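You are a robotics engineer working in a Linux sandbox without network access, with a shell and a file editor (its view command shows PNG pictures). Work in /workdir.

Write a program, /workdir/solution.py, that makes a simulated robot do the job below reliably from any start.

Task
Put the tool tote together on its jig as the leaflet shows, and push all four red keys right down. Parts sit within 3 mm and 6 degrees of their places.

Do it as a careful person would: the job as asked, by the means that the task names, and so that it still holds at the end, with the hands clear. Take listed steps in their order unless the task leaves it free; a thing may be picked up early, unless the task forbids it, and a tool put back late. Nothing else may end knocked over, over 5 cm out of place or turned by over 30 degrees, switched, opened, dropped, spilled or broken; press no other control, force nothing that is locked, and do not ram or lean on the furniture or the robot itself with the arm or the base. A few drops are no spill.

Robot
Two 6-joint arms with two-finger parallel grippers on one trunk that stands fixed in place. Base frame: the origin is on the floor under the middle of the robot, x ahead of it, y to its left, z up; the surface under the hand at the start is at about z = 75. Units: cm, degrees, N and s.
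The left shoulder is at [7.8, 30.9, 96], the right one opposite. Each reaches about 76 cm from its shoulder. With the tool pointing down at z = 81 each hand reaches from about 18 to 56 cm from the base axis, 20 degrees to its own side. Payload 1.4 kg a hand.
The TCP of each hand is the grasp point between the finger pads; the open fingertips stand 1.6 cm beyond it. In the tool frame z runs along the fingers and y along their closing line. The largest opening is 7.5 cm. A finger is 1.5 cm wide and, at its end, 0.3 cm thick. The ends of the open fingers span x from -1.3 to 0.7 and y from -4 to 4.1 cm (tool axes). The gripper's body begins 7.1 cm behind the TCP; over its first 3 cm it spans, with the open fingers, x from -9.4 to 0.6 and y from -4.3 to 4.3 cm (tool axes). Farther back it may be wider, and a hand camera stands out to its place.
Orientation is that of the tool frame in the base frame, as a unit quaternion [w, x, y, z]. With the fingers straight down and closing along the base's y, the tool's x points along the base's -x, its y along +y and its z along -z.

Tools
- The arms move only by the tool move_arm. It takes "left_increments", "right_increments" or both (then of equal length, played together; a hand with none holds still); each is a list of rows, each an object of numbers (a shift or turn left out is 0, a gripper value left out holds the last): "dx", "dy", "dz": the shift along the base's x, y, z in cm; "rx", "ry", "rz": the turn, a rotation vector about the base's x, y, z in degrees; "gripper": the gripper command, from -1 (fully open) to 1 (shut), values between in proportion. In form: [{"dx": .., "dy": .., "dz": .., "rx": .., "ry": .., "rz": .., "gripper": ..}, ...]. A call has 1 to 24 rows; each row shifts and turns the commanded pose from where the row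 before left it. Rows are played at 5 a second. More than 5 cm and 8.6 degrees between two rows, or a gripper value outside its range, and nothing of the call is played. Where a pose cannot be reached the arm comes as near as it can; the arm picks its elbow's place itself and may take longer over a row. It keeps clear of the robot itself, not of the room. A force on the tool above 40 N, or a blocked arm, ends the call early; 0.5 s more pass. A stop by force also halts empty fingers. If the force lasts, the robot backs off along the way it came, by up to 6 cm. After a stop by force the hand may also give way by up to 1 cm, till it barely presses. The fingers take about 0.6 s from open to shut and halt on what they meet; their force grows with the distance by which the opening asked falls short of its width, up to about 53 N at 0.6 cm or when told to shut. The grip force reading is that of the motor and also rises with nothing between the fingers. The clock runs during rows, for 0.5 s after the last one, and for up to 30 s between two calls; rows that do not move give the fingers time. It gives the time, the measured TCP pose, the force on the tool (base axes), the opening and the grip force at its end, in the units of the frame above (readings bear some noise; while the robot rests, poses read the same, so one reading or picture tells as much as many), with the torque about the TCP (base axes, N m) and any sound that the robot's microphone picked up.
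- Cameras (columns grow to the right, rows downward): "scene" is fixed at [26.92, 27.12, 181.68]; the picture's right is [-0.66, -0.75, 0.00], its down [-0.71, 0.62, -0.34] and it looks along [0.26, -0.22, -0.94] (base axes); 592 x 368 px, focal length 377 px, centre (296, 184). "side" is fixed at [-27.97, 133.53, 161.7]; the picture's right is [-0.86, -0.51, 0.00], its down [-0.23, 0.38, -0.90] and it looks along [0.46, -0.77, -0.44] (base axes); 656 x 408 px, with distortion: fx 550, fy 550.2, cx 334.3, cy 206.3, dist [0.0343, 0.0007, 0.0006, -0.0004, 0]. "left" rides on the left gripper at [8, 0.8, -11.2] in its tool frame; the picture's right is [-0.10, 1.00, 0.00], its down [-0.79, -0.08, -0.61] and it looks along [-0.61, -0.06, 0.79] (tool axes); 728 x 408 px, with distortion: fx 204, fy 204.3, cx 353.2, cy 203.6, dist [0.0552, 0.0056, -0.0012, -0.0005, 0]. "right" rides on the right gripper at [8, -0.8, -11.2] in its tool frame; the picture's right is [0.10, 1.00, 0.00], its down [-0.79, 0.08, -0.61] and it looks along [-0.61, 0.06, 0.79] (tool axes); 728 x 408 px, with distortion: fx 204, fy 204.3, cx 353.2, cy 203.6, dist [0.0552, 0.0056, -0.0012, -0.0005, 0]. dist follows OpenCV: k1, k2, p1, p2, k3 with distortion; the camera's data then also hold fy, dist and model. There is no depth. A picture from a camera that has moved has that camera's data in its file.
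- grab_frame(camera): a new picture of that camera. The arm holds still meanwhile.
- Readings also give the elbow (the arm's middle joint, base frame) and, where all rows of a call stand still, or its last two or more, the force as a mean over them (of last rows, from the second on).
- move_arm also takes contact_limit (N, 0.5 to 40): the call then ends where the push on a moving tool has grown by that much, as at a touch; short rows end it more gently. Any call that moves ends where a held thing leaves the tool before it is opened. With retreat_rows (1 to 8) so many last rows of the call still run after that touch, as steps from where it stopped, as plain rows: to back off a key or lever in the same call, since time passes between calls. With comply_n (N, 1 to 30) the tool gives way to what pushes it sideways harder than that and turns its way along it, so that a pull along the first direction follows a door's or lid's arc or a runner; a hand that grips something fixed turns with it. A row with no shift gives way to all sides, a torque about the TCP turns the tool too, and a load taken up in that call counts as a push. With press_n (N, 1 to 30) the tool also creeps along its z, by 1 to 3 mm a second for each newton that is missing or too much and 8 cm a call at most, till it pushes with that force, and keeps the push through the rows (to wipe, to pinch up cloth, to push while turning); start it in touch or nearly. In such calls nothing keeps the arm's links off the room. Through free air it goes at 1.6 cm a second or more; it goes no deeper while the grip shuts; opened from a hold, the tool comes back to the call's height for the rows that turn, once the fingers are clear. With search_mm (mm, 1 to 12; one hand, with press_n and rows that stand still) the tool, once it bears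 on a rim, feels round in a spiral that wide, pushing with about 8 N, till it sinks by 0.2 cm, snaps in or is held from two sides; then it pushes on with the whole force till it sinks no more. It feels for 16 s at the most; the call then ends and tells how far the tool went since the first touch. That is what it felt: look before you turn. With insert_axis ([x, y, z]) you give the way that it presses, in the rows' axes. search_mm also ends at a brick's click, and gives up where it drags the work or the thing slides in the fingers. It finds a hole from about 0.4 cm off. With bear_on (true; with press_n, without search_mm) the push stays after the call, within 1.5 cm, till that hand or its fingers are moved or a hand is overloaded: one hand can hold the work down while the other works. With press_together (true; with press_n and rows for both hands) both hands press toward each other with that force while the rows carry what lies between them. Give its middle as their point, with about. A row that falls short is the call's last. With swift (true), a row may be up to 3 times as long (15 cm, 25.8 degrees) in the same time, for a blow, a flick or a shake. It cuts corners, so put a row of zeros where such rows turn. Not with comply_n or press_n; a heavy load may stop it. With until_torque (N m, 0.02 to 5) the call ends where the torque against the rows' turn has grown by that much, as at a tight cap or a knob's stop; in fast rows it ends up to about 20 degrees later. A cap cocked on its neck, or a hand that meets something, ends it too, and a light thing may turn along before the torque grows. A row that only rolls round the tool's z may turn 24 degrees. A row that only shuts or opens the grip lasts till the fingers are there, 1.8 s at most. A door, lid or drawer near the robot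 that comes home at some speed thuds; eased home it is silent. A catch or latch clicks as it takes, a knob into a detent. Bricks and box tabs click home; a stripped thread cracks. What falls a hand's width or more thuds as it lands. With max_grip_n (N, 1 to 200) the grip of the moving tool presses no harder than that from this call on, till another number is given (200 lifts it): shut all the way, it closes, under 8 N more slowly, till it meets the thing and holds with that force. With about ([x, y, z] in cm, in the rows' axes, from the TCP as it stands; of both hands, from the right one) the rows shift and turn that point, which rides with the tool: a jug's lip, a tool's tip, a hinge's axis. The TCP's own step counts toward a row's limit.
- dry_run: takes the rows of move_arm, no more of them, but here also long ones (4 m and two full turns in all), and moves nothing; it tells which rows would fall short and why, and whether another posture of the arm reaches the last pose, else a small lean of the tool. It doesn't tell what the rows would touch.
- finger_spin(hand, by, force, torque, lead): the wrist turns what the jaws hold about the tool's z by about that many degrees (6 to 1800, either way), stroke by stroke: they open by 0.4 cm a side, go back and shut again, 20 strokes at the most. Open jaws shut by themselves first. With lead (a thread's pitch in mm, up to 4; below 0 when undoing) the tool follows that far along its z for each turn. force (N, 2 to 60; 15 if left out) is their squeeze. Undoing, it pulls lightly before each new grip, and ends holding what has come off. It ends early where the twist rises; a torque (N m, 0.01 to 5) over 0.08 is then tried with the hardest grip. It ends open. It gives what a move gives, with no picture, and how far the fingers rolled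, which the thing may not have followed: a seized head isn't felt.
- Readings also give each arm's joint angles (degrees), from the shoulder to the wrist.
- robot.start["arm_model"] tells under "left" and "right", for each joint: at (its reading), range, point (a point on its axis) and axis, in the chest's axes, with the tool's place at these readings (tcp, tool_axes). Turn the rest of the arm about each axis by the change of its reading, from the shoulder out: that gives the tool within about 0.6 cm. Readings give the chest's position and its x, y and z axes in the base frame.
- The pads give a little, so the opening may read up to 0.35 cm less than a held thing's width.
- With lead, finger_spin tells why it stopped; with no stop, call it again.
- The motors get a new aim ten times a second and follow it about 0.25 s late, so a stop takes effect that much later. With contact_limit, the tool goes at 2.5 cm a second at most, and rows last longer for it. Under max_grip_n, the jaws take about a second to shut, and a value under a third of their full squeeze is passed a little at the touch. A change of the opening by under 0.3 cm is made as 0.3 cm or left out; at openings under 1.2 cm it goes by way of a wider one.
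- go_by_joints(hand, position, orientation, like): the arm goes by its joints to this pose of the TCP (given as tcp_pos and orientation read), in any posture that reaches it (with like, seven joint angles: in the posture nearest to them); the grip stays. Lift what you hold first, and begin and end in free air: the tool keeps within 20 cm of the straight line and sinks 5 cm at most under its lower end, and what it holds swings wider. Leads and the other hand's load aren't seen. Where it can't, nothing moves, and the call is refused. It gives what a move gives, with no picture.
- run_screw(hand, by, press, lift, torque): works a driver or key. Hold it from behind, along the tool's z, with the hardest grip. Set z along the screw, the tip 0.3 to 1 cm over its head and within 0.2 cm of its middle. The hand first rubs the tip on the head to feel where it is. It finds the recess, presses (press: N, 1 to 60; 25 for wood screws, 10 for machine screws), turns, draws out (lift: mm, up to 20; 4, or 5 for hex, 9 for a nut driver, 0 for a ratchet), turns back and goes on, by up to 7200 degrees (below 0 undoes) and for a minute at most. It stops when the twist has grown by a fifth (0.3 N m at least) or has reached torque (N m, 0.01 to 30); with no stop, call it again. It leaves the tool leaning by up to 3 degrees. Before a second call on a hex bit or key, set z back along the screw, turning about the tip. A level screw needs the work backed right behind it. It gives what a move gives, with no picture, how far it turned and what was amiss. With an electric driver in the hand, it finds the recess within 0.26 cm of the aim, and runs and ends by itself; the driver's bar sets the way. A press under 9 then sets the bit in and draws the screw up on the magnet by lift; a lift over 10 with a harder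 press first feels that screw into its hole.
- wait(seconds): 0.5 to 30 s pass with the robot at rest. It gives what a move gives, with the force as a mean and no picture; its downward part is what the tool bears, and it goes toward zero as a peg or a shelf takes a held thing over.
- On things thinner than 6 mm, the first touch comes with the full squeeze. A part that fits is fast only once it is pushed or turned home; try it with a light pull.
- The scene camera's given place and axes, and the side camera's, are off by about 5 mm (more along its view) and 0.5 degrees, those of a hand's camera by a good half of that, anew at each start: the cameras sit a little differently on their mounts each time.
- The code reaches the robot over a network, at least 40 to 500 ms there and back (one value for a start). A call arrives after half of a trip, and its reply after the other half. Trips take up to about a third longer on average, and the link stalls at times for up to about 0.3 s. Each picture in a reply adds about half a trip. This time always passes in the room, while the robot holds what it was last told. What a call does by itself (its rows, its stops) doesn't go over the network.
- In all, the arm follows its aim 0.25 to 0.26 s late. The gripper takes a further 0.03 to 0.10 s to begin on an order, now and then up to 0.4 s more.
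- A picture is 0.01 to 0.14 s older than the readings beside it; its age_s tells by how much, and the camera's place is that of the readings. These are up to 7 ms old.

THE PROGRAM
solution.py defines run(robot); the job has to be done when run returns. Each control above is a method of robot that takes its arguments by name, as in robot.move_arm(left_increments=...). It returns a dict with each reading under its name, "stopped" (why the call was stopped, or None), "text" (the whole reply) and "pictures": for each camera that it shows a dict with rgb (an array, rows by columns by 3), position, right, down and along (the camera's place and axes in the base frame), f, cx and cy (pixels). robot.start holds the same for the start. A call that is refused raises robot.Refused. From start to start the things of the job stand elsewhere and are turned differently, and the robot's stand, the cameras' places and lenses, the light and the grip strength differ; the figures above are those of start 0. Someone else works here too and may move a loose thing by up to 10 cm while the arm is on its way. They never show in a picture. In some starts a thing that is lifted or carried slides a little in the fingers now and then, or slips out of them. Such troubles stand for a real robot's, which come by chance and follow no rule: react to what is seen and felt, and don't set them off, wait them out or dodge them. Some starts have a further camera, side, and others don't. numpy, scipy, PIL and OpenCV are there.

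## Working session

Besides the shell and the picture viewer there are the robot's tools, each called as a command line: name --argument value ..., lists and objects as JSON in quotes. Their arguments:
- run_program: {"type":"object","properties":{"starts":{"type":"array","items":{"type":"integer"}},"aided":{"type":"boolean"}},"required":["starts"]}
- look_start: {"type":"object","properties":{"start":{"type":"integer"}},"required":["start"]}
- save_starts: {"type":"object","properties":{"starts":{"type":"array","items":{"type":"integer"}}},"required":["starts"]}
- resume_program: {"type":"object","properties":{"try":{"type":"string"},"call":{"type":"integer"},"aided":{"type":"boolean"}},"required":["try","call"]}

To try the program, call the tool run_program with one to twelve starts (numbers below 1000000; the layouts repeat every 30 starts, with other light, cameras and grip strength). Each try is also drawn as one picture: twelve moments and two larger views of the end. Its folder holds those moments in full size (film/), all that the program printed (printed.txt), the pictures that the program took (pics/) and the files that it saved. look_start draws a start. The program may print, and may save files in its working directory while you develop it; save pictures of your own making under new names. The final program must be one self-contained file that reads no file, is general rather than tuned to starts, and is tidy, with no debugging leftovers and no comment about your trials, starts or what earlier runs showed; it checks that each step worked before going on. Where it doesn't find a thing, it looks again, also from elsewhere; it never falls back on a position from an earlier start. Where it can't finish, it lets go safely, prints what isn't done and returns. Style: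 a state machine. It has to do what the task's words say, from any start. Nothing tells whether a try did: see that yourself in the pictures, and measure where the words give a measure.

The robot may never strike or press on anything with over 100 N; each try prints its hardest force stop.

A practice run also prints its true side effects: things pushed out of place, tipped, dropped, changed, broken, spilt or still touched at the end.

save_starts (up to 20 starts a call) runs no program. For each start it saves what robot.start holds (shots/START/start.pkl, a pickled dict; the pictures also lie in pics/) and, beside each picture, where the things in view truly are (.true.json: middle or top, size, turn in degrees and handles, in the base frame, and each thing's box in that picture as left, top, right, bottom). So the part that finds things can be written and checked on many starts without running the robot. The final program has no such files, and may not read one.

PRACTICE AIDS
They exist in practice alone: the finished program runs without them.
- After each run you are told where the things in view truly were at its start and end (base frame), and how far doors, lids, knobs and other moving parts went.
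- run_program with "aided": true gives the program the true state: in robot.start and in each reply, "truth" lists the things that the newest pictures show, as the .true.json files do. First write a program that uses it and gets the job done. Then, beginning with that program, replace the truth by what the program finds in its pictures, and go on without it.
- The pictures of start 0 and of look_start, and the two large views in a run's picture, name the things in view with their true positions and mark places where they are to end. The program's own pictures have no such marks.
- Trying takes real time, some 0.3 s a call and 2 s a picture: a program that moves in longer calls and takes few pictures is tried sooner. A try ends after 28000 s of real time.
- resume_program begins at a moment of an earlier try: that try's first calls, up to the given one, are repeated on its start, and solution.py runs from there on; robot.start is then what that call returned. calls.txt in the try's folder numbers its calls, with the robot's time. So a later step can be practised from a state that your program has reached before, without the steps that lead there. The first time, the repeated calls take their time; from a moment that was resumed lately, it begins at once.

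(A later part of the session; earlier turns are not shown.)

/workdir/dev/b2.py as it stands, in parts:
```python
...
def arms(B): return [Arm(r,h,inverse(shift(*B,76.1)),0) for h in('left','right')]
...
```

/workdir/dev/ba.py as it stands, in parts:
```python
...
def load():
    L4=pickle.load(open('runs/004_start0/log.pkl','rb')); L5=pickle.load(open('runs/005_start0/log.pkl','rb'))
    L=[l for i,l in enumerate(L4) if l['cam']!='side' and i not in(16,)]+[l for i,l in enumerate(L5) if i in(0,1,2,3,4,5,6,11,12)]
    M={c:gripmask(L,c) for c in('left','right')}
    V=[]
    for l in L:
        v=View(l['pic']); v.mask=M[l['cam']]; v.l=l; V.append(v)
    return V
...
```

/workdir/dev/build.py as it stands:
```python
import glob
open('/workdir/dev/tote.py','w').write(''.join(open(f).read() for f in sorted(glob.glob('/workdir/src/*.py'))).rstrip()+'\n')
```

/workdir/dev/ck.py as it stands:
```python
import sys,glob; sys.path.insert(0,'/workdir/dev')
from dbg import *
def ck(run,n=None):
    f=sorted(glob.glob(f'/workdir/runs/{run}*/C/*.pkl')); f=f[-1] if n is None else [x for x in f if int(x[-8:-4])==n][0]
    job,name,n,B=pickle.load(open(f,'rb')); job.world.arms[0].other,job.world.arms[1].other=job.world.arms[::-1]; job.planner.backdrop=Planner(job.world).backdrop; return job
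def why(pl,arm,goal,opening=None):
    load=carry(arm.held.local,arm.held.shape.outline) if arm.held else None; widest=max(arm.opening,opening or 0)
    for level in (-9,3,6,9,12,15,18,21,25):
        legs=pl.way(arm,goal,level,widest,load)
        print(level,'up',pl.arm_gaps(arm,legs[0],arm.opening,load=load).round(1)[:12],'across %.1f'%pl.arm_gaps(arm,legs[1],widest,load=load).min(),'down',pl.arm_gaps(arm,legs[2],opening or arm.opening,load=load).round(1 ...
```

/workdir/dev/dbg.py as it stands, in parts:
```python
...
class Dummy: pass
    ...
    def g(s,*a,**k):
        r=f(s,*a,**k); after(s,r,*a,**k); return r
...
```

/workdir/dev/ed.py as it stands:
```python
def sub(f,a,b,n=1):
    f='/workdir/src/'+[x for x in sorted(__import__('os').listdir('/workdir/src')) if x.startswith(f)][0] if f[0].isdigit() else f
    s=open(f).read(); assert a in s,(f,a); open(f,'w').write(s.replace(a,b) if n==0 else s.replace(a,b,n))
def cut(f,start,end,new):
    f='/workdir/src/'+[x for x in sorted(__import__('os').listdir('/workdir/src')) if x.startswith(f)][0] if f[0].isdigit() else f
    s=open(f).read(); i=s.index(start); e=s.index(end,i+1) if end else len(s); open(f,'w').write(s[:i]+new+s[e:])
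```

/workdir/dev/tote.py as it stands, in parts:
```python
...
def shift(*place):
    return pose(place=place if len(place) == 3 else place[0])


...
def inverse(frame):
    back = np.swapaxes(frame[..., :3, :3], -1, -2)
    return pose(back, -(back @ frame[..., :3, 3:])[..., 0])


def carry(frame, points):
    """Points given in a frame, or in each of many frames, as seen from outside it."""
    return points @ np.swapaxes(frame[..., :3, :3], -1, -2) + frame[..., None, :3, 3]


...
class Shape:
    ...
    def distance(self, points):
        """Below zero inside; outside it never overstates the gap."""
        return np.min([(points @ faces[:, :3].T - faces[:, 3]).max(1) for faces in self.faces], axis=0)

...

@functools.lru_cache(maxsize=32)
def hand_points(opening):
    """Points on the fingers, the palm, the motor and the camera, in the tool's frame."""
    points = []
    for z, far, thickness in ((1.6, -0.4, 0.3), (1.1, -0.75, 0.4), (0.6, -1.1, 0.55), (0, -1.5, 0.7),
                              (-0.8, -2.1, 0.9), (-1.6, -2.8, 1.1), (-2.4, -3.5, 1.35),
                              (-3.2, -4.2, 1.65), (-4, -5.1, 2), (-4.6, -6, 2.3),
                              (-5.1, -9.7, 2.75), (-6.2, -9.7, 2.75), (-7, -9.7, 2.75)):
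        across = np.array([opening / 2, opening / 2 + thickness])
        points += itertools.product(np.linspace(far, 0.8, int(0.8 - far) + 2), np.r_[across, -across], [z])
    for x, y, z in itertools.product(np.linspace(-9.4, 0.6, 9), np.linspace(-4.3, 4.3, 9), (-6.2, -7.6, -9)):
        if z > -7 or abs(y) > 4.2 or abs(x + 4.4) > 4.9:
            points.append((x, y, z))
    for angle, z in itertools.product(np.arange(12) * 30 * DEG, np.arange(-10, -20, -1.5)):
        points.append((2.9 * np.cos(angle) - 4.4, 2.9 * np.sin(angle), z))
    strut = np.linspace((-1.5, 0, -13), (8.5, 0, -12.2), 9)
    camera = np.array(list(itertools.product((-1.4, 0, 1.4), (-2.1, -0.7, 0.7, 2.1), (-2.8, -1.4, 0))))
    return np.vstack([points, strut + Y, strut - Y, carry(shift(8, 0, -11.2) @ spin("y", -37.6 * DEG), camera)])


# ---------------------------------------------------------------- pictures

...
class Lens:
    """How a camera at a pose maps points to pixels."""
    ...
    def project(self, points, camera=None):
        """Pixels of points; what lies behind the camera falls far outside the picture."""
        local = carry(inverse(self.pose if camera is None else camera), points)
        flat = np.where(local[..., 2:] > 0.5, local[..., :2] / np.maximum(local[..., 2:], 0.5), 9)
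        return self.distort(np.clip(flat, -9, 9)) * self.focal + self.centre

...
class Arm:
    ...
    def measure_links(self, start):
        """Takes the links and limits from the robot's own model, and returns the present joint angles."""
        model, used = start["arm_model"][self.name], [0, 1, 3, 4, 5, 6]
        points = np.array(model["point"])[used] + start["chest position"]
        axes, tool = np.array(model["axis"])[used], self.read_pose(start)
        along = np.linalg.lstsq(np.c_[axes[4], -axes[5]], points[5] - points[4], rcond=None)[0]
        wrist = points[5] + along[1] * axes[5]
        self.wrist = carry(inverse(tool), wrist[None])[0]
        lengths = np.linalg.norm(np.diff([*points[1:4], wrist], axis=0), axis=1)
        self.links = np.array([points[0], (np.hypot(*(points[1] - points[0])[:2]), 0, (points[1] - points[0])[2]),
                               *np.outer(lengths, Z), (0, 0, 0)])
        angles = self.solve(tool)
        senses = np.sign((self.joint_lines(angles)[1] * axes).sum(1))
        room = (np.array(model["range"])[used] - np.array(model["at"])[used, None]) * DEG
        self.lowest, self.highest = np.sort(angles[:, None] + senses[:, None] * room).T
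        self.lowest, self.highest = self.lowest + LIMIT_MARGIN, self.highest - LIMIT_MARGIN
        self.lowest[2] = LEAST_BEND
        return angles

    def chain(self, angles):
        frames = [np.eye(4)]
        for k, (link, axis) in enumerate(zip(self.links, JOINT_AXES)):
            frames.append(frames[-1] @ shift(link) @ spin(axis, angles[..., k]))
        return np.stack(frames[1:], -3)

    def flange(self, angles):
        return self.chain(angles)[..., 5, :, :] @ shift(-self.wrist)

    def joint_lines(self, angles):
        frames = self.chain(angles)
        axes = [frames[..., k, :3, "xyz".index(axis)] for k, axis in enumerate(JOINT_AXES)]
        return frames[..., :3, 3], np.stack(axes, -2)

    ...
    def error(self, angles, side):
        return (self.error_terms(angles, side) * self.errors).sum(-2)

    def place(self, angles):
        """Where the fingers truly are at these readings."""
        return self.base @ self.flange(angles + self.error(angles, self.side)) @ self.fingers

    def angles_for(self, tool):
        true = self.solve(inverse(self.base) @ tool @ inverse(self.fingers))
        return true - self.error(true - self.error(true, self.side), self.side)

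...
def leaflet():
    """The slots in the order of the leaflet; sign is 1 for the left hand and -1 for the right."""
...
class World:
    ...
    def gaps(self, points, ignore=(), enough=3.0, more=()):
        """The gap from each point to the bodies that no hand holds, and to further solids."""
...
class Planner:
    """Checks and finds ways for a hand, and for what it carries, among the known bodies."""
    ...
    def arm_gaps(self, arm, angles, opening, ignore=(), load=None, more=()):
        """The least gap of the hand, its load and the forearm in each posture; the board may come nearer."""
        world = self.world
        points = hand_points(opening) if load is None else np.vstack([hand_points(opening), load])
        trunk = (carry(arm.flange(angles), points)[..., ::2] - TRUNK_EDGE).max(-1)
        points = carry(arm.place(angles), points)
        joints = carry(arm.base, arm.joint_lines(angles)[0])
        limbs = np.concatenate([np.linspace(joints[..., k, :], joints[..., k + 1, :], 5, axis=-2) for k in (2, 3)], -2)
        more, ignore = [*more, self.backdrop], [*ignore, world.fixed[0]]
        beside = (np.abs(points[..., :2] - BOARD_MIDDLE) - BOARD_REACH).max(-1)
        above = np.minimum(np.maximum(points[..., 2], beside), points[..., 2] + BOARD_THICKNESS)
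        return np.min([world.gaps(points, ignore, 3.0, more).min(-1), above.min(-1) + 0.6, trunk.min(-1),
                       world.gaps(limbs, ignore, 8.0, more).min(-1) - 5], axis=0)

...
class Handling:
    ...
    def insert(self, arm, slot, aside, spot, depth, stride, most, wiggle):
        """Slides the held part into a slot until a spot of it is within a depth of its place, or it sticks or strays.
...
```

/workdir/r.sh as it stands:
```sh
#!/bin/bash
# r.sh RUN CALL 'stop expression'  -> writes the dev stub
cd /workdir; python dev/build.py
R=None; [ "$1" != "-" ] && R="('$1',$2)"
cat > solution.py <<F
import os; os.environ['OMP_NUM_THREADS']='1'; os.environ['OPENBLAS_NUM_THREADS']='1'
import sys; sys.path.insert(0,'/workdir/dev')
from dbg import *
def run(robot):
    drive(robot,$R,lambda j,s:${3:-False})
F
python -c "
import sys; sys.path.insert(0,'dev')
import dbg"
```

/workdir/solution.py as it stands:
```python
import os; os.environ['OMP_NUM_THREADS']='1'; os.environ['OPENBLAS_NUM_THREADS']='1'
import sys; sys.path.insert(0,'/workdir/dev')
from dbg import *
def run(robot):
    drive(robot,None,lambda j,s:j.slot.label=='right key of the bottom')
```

```bash
cd /workdir && python - <<'E'
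import sys; sys.path.insert(0,'dev')
from ck import *
import pickle
f=open('runs/054_start35/K.pkl','rb'); K=[]
try:
    while 1: K.append(pickle.load(f))
except EOFError: pass
w,arm,v,d=load('runs/054_start35',153)
for i,k in enumerate(K):
    name,ang,aim,F,T,side,bias=k[:7]
    P_=arm.place(ang)
    if name=='left' and np.linalg.norm(P_[:3,3]-(-10,27,8))<5:
        R=arm.flange(ang)[:3,:3]; Ft=R.T@F; Tt=R.T@np.array(T)*100
        print(i,P_[:3,3],'lag',np.degrees(ang-aim+bias),'Ft',Ft.round(0),'Tt',Tt.round(0),'r',(np.cross(Ft,Tt)/(Ft@Ft)).round(1))
        e=w.parts[1]; pts=carry(P_,hand_points(4.4)); print('    gap',e.shape.distance(carry(inverse(e.pose),pts)).min())
E
```

```text
66 [-9.67 26.3   8.17] lag [-0.09 -0.44 -0.4   0.02  0.04  0.12] Ft [ 1. -0. -2.] Tt [ 2. -1. -1.] r [-0.3 -0.7  0. ]
    gap 1.7782689628786514
67 [-9.68 26.42  8.12] lag [-0.46 -0.41 -0.32 -0.43 -0.01 -0.05] Ft [-1. -1. -4.] Tt [ -6.  -4. -10.] r [-0.3  0.8 -0.2]
    gap 1.8758256199888461
68 [-9.79 26.51  8.16] lag [-0.41 -0.38 -0.37 -0.25 -0.08  0.15] Ft [ 3. -5. -3.] Tt [ -6. -17.  -4.] r [-0.8  0.7 -2.1]
    gap 2.0093462680076106
69 [-8.84 26.05  6.59] lag [-0.38 -0.35 -0.38  0.33  0.16 -0.24] Ft [-2. -1. -3.] Tt [-3. -5. -1.] r [-1.2  0.4  0.5]
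    gap 1.4775612489975292
70 [-9.19 27.12 10.18] lag [ 0.63  0.93  0.28  0.29  0.17 -0.08] Ft [-1.  0.  1.] Tt [ 4. -6. -3.] r [2.2 0.6 1.9]
    gap 2.566047433836144
76 [-9.41 26.27  9.6 ] lag [-0.04 -2.83 -0.44  0.44  0.01  0.04] Ft [ 5. -1. -7.] Tt [9. 5. 5.] r [ 0.4 -1.1  0.4]
    gap 1.7816742602962823
77 [-9.45 26.33  9.58] lag [-0.38 -2.92 -0.44  0.5  -0.04  0.08] Ft [ 8. -6. -6.] Tt [ 4. 10.  1.] r [ 0.4 -0.2  0.8]
    gap 1.8772916352065636
78 [-9.38 26.32  9.46] lag [-0.39 -3.11 -0.27  0.19 -0.13 -0.11] Ft [ 6. -2. -8.] Tt [10. 10. 10.] r [ 0.6 -1.4  0.8]
    gap 1.8394988466209476
79 [-8.98 26.32  9.04] lag [-0.29 -1.44 -0.16  0.84  0.16  0.04] Ft [ 3. -3. -6.] Tt [16. 10. 11.] r [ 0.5 -2.5  1.5]
    gap 1.784082828508182
80 [-9.19 27.2  11.91] lag [ 0.43  1.58  0.57 -0.53  0.1  -0.14] Ft [-2. -0.  1.] Tt [-1. -1. -1.] r [ 0.2 -0.5  0.5]
    gap 2.691016265477187
```

View /workdir/v/a.png

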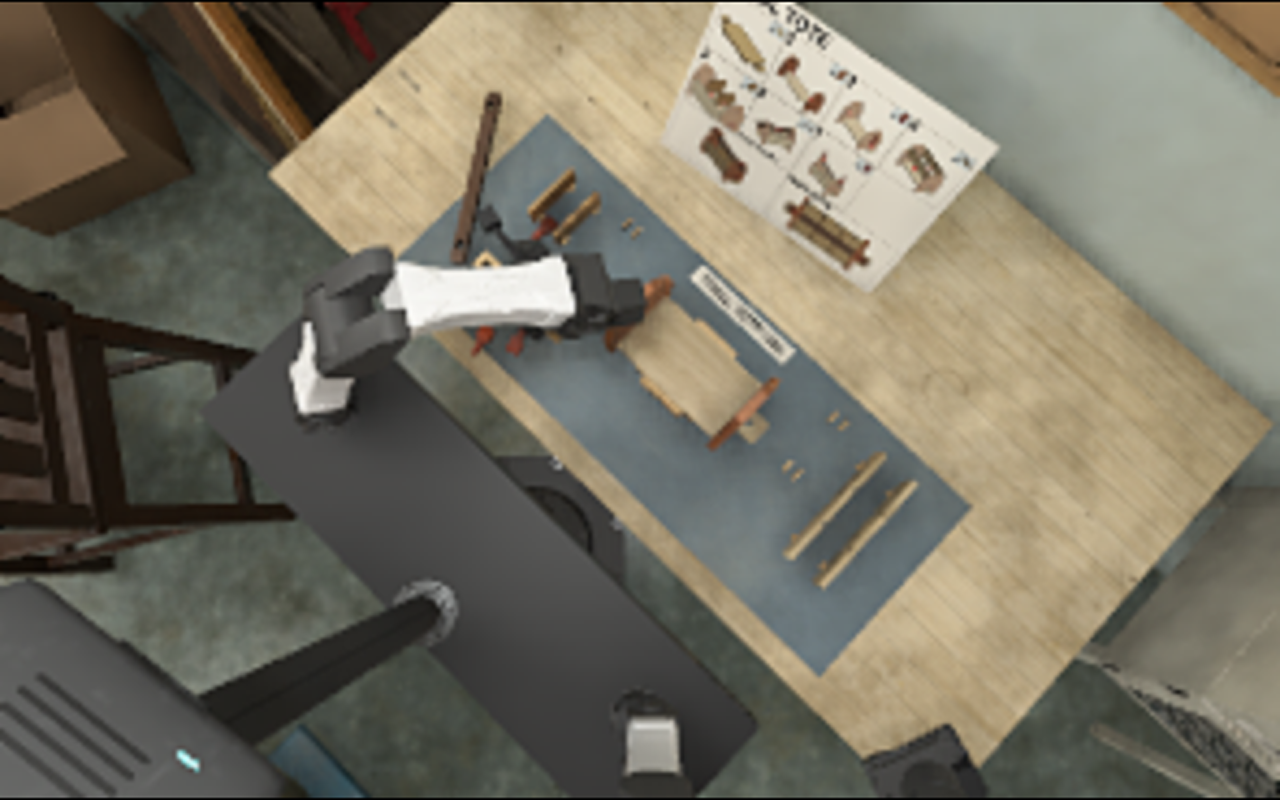

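```bash
cd /workdir && cat > dev/w1.py <<'E'
from ck import *
import glob
tiles=[]
for s in range(0,60):
    st=pickle.load(open(f'/workdir/shots/{s}/start.pkl','rb'))
    if 'side' not in st['pictures']: continue
    class R: start=st
    for name in ('left',):
        a=Arm(R,name,SAME,0)
        if not tiles:
            m=st['arm_model'][name]; print(np.array(m['point'])+st['chest position'],np.array(m['axis']),a.joint_lines(a.angles))
        pic=st['pictures']['side']; L=Lens(pic)
        F=a.chain(a.angles)[3]@shift(a.links[4])
        c=L.project(F[None,:3,3])[0]
        if not (40<c[0]<pic['rgb'].shape[1]-40 and 40<c[1]<pic['rgb'].shape[0]-40): continue
        sc=5; x0,y0=int(c[0])-60,int(c[1])-60
        im=cv2.warpAffine((255*(pic['rgb'][:,:,::-1]/255.)**.5).astype(np.uint8),np.array([[sc,0,-x0*sc],[0,sc,-y0*sc]],float),(600,600),flags=cv2.INTER_CUBIC)
        for x in range(-10,11,2):
            for z in (-6,-3,0,3):
                u=(L.project(carry(F,np.array([[x,0,z]],float)))[0]-(x0,y0))*sc
                cv2.circle(im,tuple(int(t) for t in u),2 if (x,z)!=(0,0) else 5,(0,255,0) if x<0 else (0,0,255),-1)
        cv2.putText(im,str(s),(5,20),0,.7,(0,255,255),2); tiles.append(im)
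    if len(tiles)==6: break
cv2.imwrite('/workdir/v/a.png',np.vstack([np.hstack(tiles[:3]),np.hstack(tiles[3:6])]))
E
cd dev && python w1.py
```

```text
[[  6.    30.02  91.91]
 [  7.79  30.91  96.  ]
 [  7.79  30.91  96.  ]
 [  9.88  31.95 122.3 ]
 [ 32.41  43.16 124.02]
 [ 35.97  44.93 116.63]
 [ 32.43  43.21 113.09]] [[ 0.    0.   -1.  ]
 [-0.45  0.9   0.  ]
 [ 0.    0.    0.  ]
 [-0.45  0.9   0.  ]
 [-0.45  0.9   0.  ]
 [ 0.9   0.45  0.  ]
 [ 0.   -0.01  1.  ]] (array([[  6.  ,  30.02,  91.91],
       [  7.79,  30.91,  96.  ],
       [  9.87,  31.95, 122.3 ],
       [ 32.4 ,  43.16, 124.02],
       [ 32.43,  43.17, 116.61],
       [ 32.43,  43.17, 116.61]]), array([[ 0.  ,  0.  ,  1.  ],
       [-0.45,  0.9 ,  0.  ],
       [-0.45,  0.9 ,  0.  ],
       [-0.45,  0.9 ,  0.  ],
       [-0.9 , -0.45, -0.  ],
       [ 0.  ,  0.01, -1.  ]]))
```

View /workdir/v/a.png

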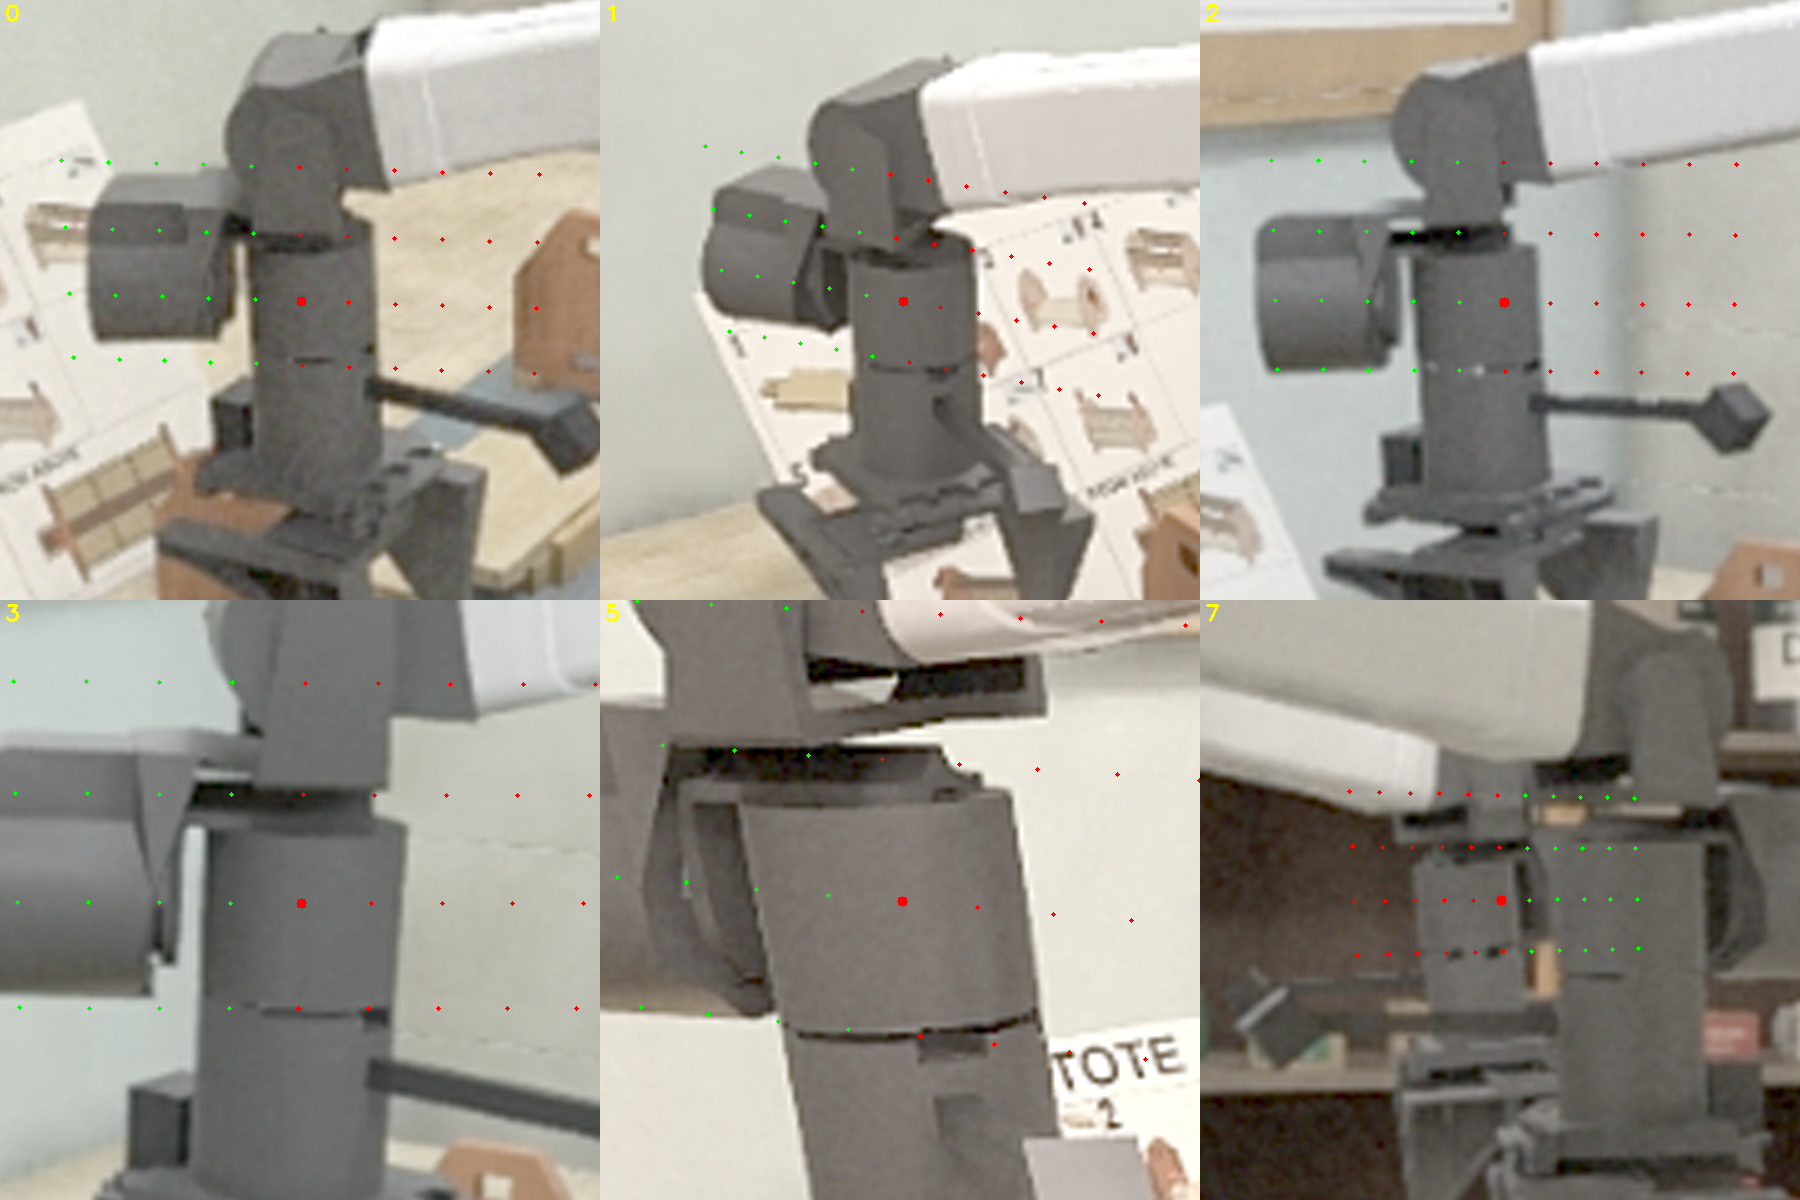

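```bash
cd /workdir && python - <<'E'
import sys; sys.path.insert(0,'dev')
from ed import *
sub('20','''@functools.lru_cache(maxsize=32)
def hand_points''','''@functools.cache
def drum_points():
    """Points on the motor that stands out from the wrist, in the frame of its joint."""
    return np.array([(x, radius * np.cos(angle), radius * np.sin(angle)) for angle in np.arange(14) * np.pi / 7
                     for x, radius in ((-10.2, 1.5), (-10.2, 3.1), (-8.8, 3.1), (-7.4, 3.1), (-6, 3.1))])


@functools.lru_cache(maxsize=32)
def hand_points''')
sub('60','''        """The least gap of the hand, its load and the forearm in each posture; the board may come nearer."""''',
'''        """The least gap of the hand, its load, the wrist and the forearm in each posture; the board may come nearer."""''')
sub('60','''        points = carry(arm.place(angles), points)
        joints = carry(arm.base, arm.joint_lines(angles)[0])
''','''        frames = arm.base @ arm.chain(angles + arm.error(angles, arm.side))
        points = np.concatenate([carry(arm.place(angles), points), carry(frames[..., 4, :, :], drum_points())], -2)
        joints = frames[..., :3, 3]
''')
E
python dev/build.py; python - <<'E'
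import sys; sys.path.insert(0,'dev')
from ck import *
import pickle
f=open('runs/054_start35/K.pkl','rb'); K=[]
try:
    while 1: K.append(pickle.load(f))
except EOFError: pass
w,arm,v,d=load('runs/054_start35',153); pl=Planner(w)
for i in (66,67,68,69,70,76,77,78,79,80): print(i,'%.2f'%pl.arm_gaps(arm,K[i][1],4.4,[p for p in w.parts if p.name=='key']))
E
cat dev/reach4.py
```

```text
66 -0.10
67 -0.14
68 -0.25
69 -0.59
70 -0.09
76 -0.07
77 -0.16
78 -0.16
79 -0.05
80 1.09
import sys,re; sys.path.insert(0,'dev')
exec(open('dev/reach3.py').read().split("slots=leaflet")[0])
def rooms(B,sign,goal,offsets,tool):
    R=[]
    for run,j,B0 in jobs:
        arm=j.world.arms[sign<0]; base=arm.base; arm.base=shift(*(B0-B),0)@base
        a=arm.angles_for(shift(offsets)@tool)
        r=np.minimum(a-arm.lowest,arm.highest-a).min(0)/DEG
        R.append((r.min(),r.argmin())); arm.base=base
    R=np.array(R); o=np.argsort(R[:,0]); return '%3.0f %3.0f %3.0f j%d'%(R[o[0],0],R[o[1],0],np.median(R[:,0]),R[o[0],1])
slots=leaflet()[1:]; B=np.array((51.5,-12))
j=ck('046_start15'); 
for k in (2,9,10):
    s=slots[k]; level=s.nominal[2,3]+KEY_NECK; arm=j.world.arms[s.sign<0]
    print(s.label)
    for lean,roll in ((15,180),(25,180),(30,180),(35,180),(40,180),(45,180),(50,180),(55,180),(60,180),(45,0),(30,0)):
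        t=hold_at((0,s.sign*(KEY_Y+0.3),level+1.3),-90*s.sign,lean,roll)
        g=j.world.gaps(carry(t,hand_points(3.3)),[p for p in j.world.parts if p.name=='key']).min()
        print('  ',lean,roll,rooms(B,s.sign,s.nominal,s.offsets,t),'gap %.1f'%g)
s=slots[6]
for x,z,lean in ((-1.2,3.9,55),(-2,4.0,55),(-2,4.0,62),(-3,4.0,55),(-3,4,62),(-3.6,4,60)):
    t=hold_at((x,-DIVIDER_Y,FLOOR+z),0,lean)
    hs=np.arange(0,4,0.25); ig=[p for p in j.world.parts if p.name in('key','handle','divider')]
    g=j.world.gaps(carry(shift(np.outer(hs,Z))@t,hand_points(2.0)),ig).min(1)
    print(x,z,lean,rooms(B,1,s.nominal,s.offsets,t),'gap0 %.1f low %.2f'%(g[0],hs[np.argmax(g>0.1)]))
s=slots[4]
for Bv in ((51.5,-12),(51.5,-2),(51.5,3)):
  for z,lean in ((3.7,60),(4.2,66)):
    print(Bv,lean,rooms(np.array(Bv),-1,s.nominal,np.array([(0,0,9.0),(0,0,0)]),hold_at((SIDE_X,0,FLOOR+z),90,lean)))
s=slots[8]
for lean in (10,15,22,30,38): print('handle',lean,rooms(np.array((51.5,3)),1,s.nominal,s.offsets,hold_at((0, 2.4, HANDLE_Z + 0.2), -90, lean)))
```

```bash
cd /workdir && cat > dev/w2.py <<'E'
from ck import *
j=ck('047_start16'); w=j.world; B0=np.array((46.5,-2)); fresh=leaflet()
for k,(s,f) in enumerate(zip(j.slots,fresh)):
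    if not k: continue
    arm=w.arms[s.sign<0]; base=arm.base; out=[]
    for B in ((51.5,-12),(51.5,-7),(51.5,-2),(51.5,3),(46.5,-2)):
        arm.base=shift(*(B0-B),0)@base; g=[]
        holds=f.holds+(HANDLE_END_HOLDS if s.kind=='handle' else [])
        for h in holds:
            way=shift(f.offsets)@f.nominal
            if s.kind=='handle' and len(g)>=len(f.holds): way=shift(np.outer((12,6,0),Y))@f.nominal
            a=arm.angles_for(way@h); fr=arm.base@arm.chain(a+arm.error(a,arm.side))
            g.append(w.gaps(carry(fr[:,4],drum_points()),[t.part for t in j.slots[k:]],9).min())
        out.append(min(g))
    arm.base=base; print(s.label,np.round(out,1))
E
cd dev && python w2.py
```

```text
left end [9. 9. 9. 9. 9.]
right end [9. 9. 9. 9. 9.]
left key of the bottom [9.  9.  8.9 7.9 9. ]
right key of the bottom [6.2 6.9 8.2 9.  8.2]
far side [8.4 7.8 7.6 7.7 7.4]
near side [2.9 3.1 3.3 3.5 3.4]
right divider [7.3 8.4 8.6 8.6 7.7]
left divider [8.8 9.  9.  9.  9. ]
handle [9. 9. 9. 9. 9.]
left key of the handle [9. 9. 9. 9. 9.]
right key of the handle [9. 9. 9. 9. 9.]
```

```bash
cd /workdir && python - <<'E'
import sys; sys.path.insert(0,'dev')
from ed import *
sub('20','''    return np.vstack([points, strut + Y,''','''    plug = np.linspace((-9.4, -1.2, -10.6), (-9.4, 1.2, -10.6), 3)
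    return np.vstack([points, plug, strut + Y,''')
E
./r.sh - - ; cat > dev/w3.py <<'E'
from ck import *
j=ck('047_start16'); w=j.world; fresh=leaflet()
for k,(s,f) in enumerate(zip(j.slots,fresh)):
    if not k: continue
    g=[w.gaps(carry(shift(f.offsets)@f.nominal@h,np.linspace((-9.4, -1.2, -10.6), (-9.4, 1.2, -10.6), 3)),[t.part for t in j.slots[k:]],9).min() for h in f.holds]
    print(s.label,np.round(g,1))
E
cd dev; python w3.py; sync
```

```text
left end [9. 9. 9.]
right end [9. 9. 9.]
left key of the bottom [5.1 6.4 3.8]
right key of the bottom [5.1 6.4 4. ]
far side [5.2 5.7 5. ]
near side [9.  9.  6.7]
right divider [5.7 5.7 6.5 7.2 7.1]
left divider [5.4 5.3 6.6 7.3 7.2]
handle [9. 9. 9. 9.]
left key of the handle [9. 9. 9.]
right key of the handle [9. 9. 9.]
```

run_program --starts '[40,41,42,43,44,45]' --aided true

```text
start 40: the program ran to its end; ended at 1517 s after 862 calls; force stops 0; side effects: none; picture: runs/055_start40/film.png
truly, at the start (base frame, cm): tote end middle [56.5, -24.2, 83.4], turned -90.0 degrees; tote handle middle [44.9, 42.2, 76.9], turned 7.0 degrees; tote end middle [56.5, 20.2, 83.4], turned 90.0 degrees; tenon key middle [45.8, 32.7, 77.2], turned 92.0 degrees; tote side middle [51.5, -32.0, 78.6], turned 0.0 degrees; tenon key middle [36.1, 25.5, 76.8], turned -92.0 degrees; tote side middle [51.5, -38.0, 78.6], turned 180.0 degrees; tenon key middle [46.0, 21.3, 76.8], turned 108.0 degrees; tote divider middle [56.5, 27.0, 78.5], turned 0.0 degrees; tenon key middle [36.2, 17.4, 76.8], turned 108.0 degrees; tote divider middle [56.5, 32.5, 78.5], turned 0.0 degrees; tote bottom middle [51.5, -2.0, 78.7], turned -90.0 degrees; tool tote jig board middle [49.0, -2.0, 77.2], turned -90.0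 degrees
truly, at the end (base frame, cm): tote end middle [51.4, -12.6, 83.4], turned -90.0 degrees; tote handle middle [51.4, -1.9, 88.3], turned -90.0 degrees; tote end middle [51.5, 8.8, 83.4], turned 90.0 degrees; tenon key middle [51.4, -14.2, 79.7], turned -90.0 degrees; tote side middle [46.4, -1.9, 82.4], turned 90.0 degrees; tenon key middle [51.5, 10.3, 79.7], turned -90.0 degrees; tote side middle [56.4, -1.9, 82.4], turned -90.0 degrees; tenon key middle [51.4, -14.0, 88.9], turned 90.0 degrees; tote divider middle [51.4, -5.4, 82.3], turned 0.0 degrees; tenon key middle [51.5, 10.3, 88.9], turned -90.0 degrees; tote divider middle [51.5, 1.6, 82.3], turned 0.0 degrees
The tote is together, with all four keys down.

start 41: the program ran to its end; ended at 1447 s after 864 calls; force stops 0; side effects: none; picture: runs/055_start41/film.png
truly, at the start (base frame, cm): tote end middle [51.5, -24.2, 83.4], turned -90.0 degrees; tote handle middle [40.6, 38.9, 76.9], turned -7.0 degrees; tote end middle [51.5, 20.2, 83.4], turned 90.0 degrees; tenon key middle [43.6, 31.9, 76.8], turned -93.0 degrees; tote side middle [46.5, -32.0, 78.6], turned 0.0 degrees; tenon key middle [41.4, 23.0, 76.8], turned 166.0 degrees; tote side middle [46.5, -38.0, 78.6], turned 180.0 degrees; tenon key middle [33.0, 19.8, 76.8], turned -43.0 degrees; tote divider middle [51.5, 27.0, 78.5], turned 0.0 degrees; tenon key middle [35.2, 7.8, 76.8], turned 129.0 degrees; tote divider middle [51.5, 32.5, 78.5], turned 0.0 degrees; tote bottom middle [46.5, -2.0, 78.7], turned -90.0 degrees; tool tote jig board middle [44.0, -2.0, 77.2], turned -90.0 degrees
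truly, at the end (base frame, cm): tote end middle [46.6, -12.6, 83.4], turned -89.0 degrees; tote handle middle [46.4, -1.9, 88.3], turned -89.0 degrees; tote end middle [46.3, 8.8, 83.4], turned 91.0 degrees; tenon key middle [46.3, 10.3, 88.9], turned -89.0 degrees; tote side middle [41.5, -2.0, 82.4], turned 91.0 degrees; tenon key middle [46.6, -14.2, 79.7], turned 90.0 degrees; tote side middle [51.5, -1.9, 82.4], turned -89.0 degrees; tenon key middle [46.4, 10.2, 79.7], turned -89.0 degrees; tote divider middle [46.4, -5.4, 82.3], turned 1.0 degrees; tenon key middle [46.6, -14.0, 88.9], turned 92.0 degrees; tote divider middle [46.4, 1.6, 82.3], turned 1.0 degrees
The tote is together, with all four keys down.

start 42: the program ran to its end; ended at 1552 s after 971 calls; force stops 0; side effects: none; picture: runs/055_start42/film.png
truly, at the start (base frame, cm): tote end middle [56.5, -19.2, 83.4], turned -90.0 degrees; tote handle middle [49.6, 47.2, 76.9], turned -154.0 degrees; tote end middle [56.5, 25.2, 83.4], turned 90.0 degrees; tenon key middle [49.5, 34.4, 76.8], turned 97.0 degrees; tote side middle [51.5, -27.0, 78.6], turned 0.0 degrees; tenon key middle [45.2, 30.8, 76.8], turned 49.0 degrees; tote side middle [51.5, -33.0, 78.6], turned 180.0 degrees; tenon key middle [37.7, 26.5, 76.8], turned -70.0 degrees; tote divider middle [56.5, 32.0, 78.5], turned 0.0 degrees; tenon key middle [32.1, 19.3, 76.8], turned -79.0 degrees; tote divider middle [56.5, 37.5, 78.5], turned 0.0 degrees
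truly, at the end (base frame, cm): tote end middle [51.4, -7.8, 83.4], turned -90.0 degrees; tote handle middle [51.5, 2.9, 88.3], turned 90.0 degrees; tote end middle [51.6, 13.7, 83.4], turned 90.0 degrees; tenon key middle [51.4, -9.2, 88.9], turned -91.0 degrees; tote side middle [46.5, 3.0, 82.4], turned 90.0 degrees; tenon key middle [51.6, 15.1, 88.9], turned -90.0 degrees; tote side middle [56.5, 3.0, 82.4], turned -90.0 degrees; tenon key middle [51.6, 15.2, 79.7], turned -90.0 degrees; tote divider middle [51.5, -0.5, 82.3], turned 0.0 degrees; tenon key middle [51.4, -9.3, 79.7], turned 90.0 degrees; tote divider middle [51.5, 6.5, 82.3], turned 0.0 degrees
left key of the handle, relay: the left arm was stopped: stopped in row 18 (left hand): the held thing left the tool; the commande
right key of the handle, fetch: the fingers did not close on the key
right key of the handle, fetch: the fingers did not close on the key
right key of the handle, fetch: the fingers did not close on the key
right key of the handle, fetch: the fingers did not close on the key
right key of the handle, fetch: the fingers did not close on the key
right key of the handle, fetch: the fingers did not close on the key
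The tote is together, with all four keys down.

start 43: the program ran to its end; ended at 1266 s after 801 calls; force stops 0; side effects: none; picture: runs/055_start43/film.png
truly, at the start (base frame, cm): tote end middle [56.5, -24.2, 83.4], turned -90.0 degrees; tote handle middle [50.5, 39.0, 76.9], turned 0.0 degrees; tote end middle [56.5, 20.2, 83.4], turned 90.0 degrees; tenon key middle [44.2, 30.7, 76.8], turned 107.0 degrees; tote side middle [51.5, -32.0, 78.6], turned 0.0 degrees; tenon key middle [36.3, 26.9, 76.8], turned 82.0 degrees; tote side middle [51.5, -38.0, 78.6], turned -180.0 degrees; tenon key middle [44.4, 23.2, 76.8], turned 120.0 degrees; tote divider middle [56.5, 27.0, 78.5], turned 0.0 degrees; tenon key middle [33.9, 15.9, 76.8], turned -157.0 degrees; tote divider middle [56.5, 32.5, 78.5], turned 0.0 degrees; tote bottom middle [51.5, -2.0, 78.7], turned -90.0 degrees; tool tote jig board middle [49.0, -2.0, 77.2], turned -90.0 degrees
truly, at the end (base frame, cm): tote end middle [51.5, -12.7, 83.4], turned -90.0 degrees; tote handle middle [51.5, -1.8, 88.3], turned -90.0 degrees; tote end middle [51.5, 8.9, 83.4], turned 90.0 degrees; tenon key middle [51.5, 10.3, 79.7], turned -90.0 degrees; tote side middle [46.5, -2.0, 82.4], turned 90.0 degrees; tenon key middle [39.0, 18.5, 76.8], turned 80.0 degrees; tote side middle [56.5, -2.0, 82.4], turned -90.0 degrees; tenon key middle [51.6, 10.2, 88.9], turned -90.0 degrees; tote divider middle [51.4, -5.5, 82.3], turned 0.0 degrees; tenon key middle [51.5, -14.2, 79.7], turned 90.0 degrees; tote divider middle [51.4, 1.5, 82.3], turned 0.0 degrees
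left key of the bottom, fetch: the key is no longer where it was
left key of the handle, fetch: the fingers did not close on the key
right key of the handle, fetch: no way to take the key
right key of the handle, fetch: no way to take the key
right key of the handle, fetch: no way to take the key
right key of the handle, fetch: no way to take the key
right key of the handle, fetch: no way to take the key
right key of the handle, fetch: no way to take the key
right key of the handle, fetch: no way to take the key
right key of the handle, fetch: no way to take the key
right key of the handle, fetch: no way to take the key
right key of the handle, fetch: no way to take the key
right key of the handle, fetch: no way to take the key
Not done: right key of the handle

start 44: the program ran to its end; ended at 1348 s after 847 calls; force stops 0; side effects: none; picture: runs/055_start44/film.png
truly, at the start (base frame, cm): tote end middle [56.5, -29.2, 83.4], turned -90.0 degrees; tote handle middle [53.7, 37.1, 76.9], turned 0.0 degrees; tote end middle [56.5, 15.2, 83.4], turned 90.0 degrees; tenon key middle [34.9, 24.9, 76.8], turned -159.0 degrees; tote side middle [51.5, -37.0, 78.6], turned 0.0 degrees; tenon key middle [37.2, 20.4, 76.8], turned 108.0 degrees; tote side middle [51.5, -43.0, 78.6], turned 180.0 degrees; tenon key middle [46.0, 17.6, 76.8], turned 146.0 degrees; tote divider middle [56.5, 22.0, 78.5], turned 0.0 degrees; tenon key middle [36.3, 11.3, 76.8], turned -142.0 degrees; tote divider middle [56.5, 27.5, 78.5], turned 0.0 degrees; tote bottom middle [51.5, -7.0, 78.7], turned -90.0 degrees; tool tote jig board middle [49.0, -7.0, 77.2], turned -90.0 degrees
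truly, at the end (base frame, cm): tote end middle [51.5, -17.8, 83.4], turned -90.0 degrees; tote handle middle [51.5, -7.0, 88.3], turned -90.0 degrees; tote end middle [51.5, 3.8, 83.4], turned 90.0 degrees; tenon key middle [51.5, 5.2, 88.9], turned -90.0 degrees; tote side middle [46.5, -6.9, 82.4], turned 90.0 degrees; tenon key middle [51.5, -19.2, 88.9], turned 90.0 degrees; tote side middle [56.5, -7.0, 82.4], turned -90.0 degrees; tenon key middle [51.5, 5.2, 79.7], turned -90.0 degrees; tote divider middle [51.5, -10.5, 82.3], turned 0.0 degrees; tenon key middle [51.5, -19.2, 79.7], turned 90.0 degrees; tote divider middle [51.5, -3.5, 82.3], turned 0.0 degrees
The tote is together, with all four keys down.

start 45: the program ran to its end; ended at 1375 s after 831 calls; force stops 0; side effects: none; picture: runs/055_start45/film.png
truly, at the start (base frame, cm): tote end middle [56.5, -34.2, 83.4], turned -90.0 degrees; tote handle middle [43.0, 32.5, 76.9], turned 155.0 degrees; tote end middle [56.5, 10.2, 83.4], turned 90.0 degrees; tenon key middle [48.4, 22.2, 76.8], turned 166.0 degrees; tote side middle [51.5, -42.0, 78.6], turned 0.0 degrees; tenon key middle [37.7, 18.3, 76.8], turned 69.0 degrees; tote side middle [51.5, -48.0, 78.6], turned 180.0 degrees; tenon key middle [33.1, 16.4, 76.8], turned 6.0 degrees; tote divider middle [56.5, 17.0, 78.5], turned 0.0 degrees; tenon key middle [34.2, 2.1, 76.8], turned -35.0 degrees; tote divider middle [56.5, 22.5, 78.5], turned 0.0 degrees; tote bottom middle [51.5, -12.0, 78.7], turned -90.0 degrees; tool tote jig board middle [49.0, -12.0, 77.2], turned -90.0 degrees
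truly, at the end (base frame, cm): tote end middle [51.6, -22.8, 83.4], turned -90.0 degrees; tote handle middle [51.6, -12.0, 88.3], turned 90.0 degrees; tote end middle [51.6, -1.2, 83.4], turned 90.0 degrees; tenon key middle [51.6, -24.1, 88.9], turned 90.0 degrees; tote side middle [46.5, -12.0, 82.4], turned 90.0 degrees; tenon key middle [51.6, 0.2, 88.9], turned -90.0 degrees; tote side middle [56.5, -12.0, 82.4], turned -90.0 degrees; tenon key middle [51.6, -24.3, 79.7], turned 90.0 degrees; tote divider middle [51.6, -15.5, 82.3], turned 0.0 degrees; tenon key middle [51.6, 0.2, 79.7], turned -90.0 degrees; tote divider middle [51.5, -8.5, 82.3], turned 0.0 degrees
The tote is together, with all four keys down.
```

```bash
cd /workdir && sync; grep -n "==\|##\| took\| find\|grip" runs/055_start43/log.txt | tail -75 | head -48 | cut -c1-170; python dev/ov.py 055_start43 $(ls runs/055_start43/L | grep -v world | tail -1 | cut -c1-4)
```

```text
709:[658] == fetch left key of the handle t=1046
712:[663]  find key (-6.62 25.97 0.56) [ 0.03  1.   -0.  ] yaw 135 true(-6.7 25.9 0.7 y170 t90) est-true(0.08 0.07 -0.14)
713:[663] == fetch left key of the handle t=1055
720:[671]  grip l 0 -> 2.11
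721:[671]  took left key merit 0.38 open 4.4 [77]
726:[673] == relay left key of the handle t=1073
734:[683]  grip l 2.91 -> 2.93
738:[688]  find key (-16.22 12.78 0.67) [0. 1. 0.] yaw -93 true(-16.2 12.8 0.7 y-133 t90) est-true(-0.02 -0.02 -0.03)
739:[688] == fetch left key of the handle t=1093
749:[699]  grip l 0 -> 2.11
750:[699]  took left key merit 0.99 open 4.4 []
755:[701] == carry_over left key of the handle t=1112
757:[706] == fit_key left key of the handle t=1125
787:[727] == release left key of the handle t=1148
788:[728]  grip l 3.3099999999999996 -> 3.31
791:[731] == seat_key left key of the handle t=1156 (0.12 0.07 0.01 | 0.1 -0.0 0.0) true(0.1 12.2 12.8 y-90 t0) est-true(0.02 -0.03 0.01)
792:[732]  grip l 0 -> 0.0
800:[745] == check_fit left key of the handle t=1178 (0.11 0.07 -0.01 | -0.0 -0.1 0.1) true(0.1 12.2 12.8 y-90 t0) est-true(0.01 -0.03 -0.01)
801:[745] == next_slot left key of the handle t=1178 (0.11 0.07 -0.01 | -0.0 -0.1 0.1) true(0.1 12.2 12.8 y-90 t0) est-true(0.01 -0.03 -0.01)
802:[745] == fetch right key of the handle t=1178
805:[749]  find key (-12.48 20.46 0.70) [0. 1. 0.] yaw 79 true(-12.5 20.5 0.7 y80 t90) est-true(0.02 -0.04 -0.00)
806:[749] ## right key of the handle, fetch: no way to take the key
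807:[749] == recover right key of the handle t=1185
809:[751] == next_slot right key of the handle t=1188
810:[751] == fetch right key of the handle t=1188
813:[754]  find key (-12.48 20.47 0.67) [0. 1. 0.] yaw 79 true(-12.5 20.5 0.7 y80 t90) est-true(0.02 -0.03 -0.03)
814:[754] ## right key of the handle, fetch: no way to take the key
815:[754] == recover right key of the handle t=1192
817:[756] == next_slot right key of the handle t=1196
818:[756] == fetch right key of the handle t=1196
821:[759]  find key (-12.47 20.47 0.70) [-0.  1.  0.] yaw 79 true(-12.5 20.5 0.7 y80 t90) est-true(0.03 -0.03 -0.00)
822:[759] ## right key of the handle, fetch: no way to take the key
823:[759] == recover right key of the handle t=1200
825:[761] == next_slot right key of the handle t=1203
826:[761] == fetch right key of the handle t=1203
829:[764]  find key (-12.47 20.47 0.70) [0. 1. 0.] yaw 79 true(-12.5 20.5 0.7 y80 t90) est-true(0.03 -0.03 -0.00)
830:[764] ## right key of the handle, fetch: no way to take the key
831:[764] == recover right key of the handle t=1207
833:[766] == next_slot right key of the handle t=1210
834:[766] == fetch right key of the handle t=1210
837:[769]  find key (-12.47 20.47 0.70) [-0.  1.  0.] yaw 79 true(-12.5 20.5 0.7 y80 t90) est-true(0.03 -0.03 -0.00)
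838:[769] ## right key of the handle, fetch: no way to take the key
839:[769] == recover right key of the handle t=1215
841:[771] == next_slot right key of the handle t=1218
842:[771] == fetch right key of the handle t=1218
845:[774]  find key (-12.48 20.46 0.67) [ 0.  1. -0.] yaw 79 true(-12.5 20.5 0.7 y80 t90) est-true(0.02 -0.04 -0.03)
846:[774] ## right key of the handle, fetch: no way to take the key
847:[774] == recover right key of the handle t=1222
```

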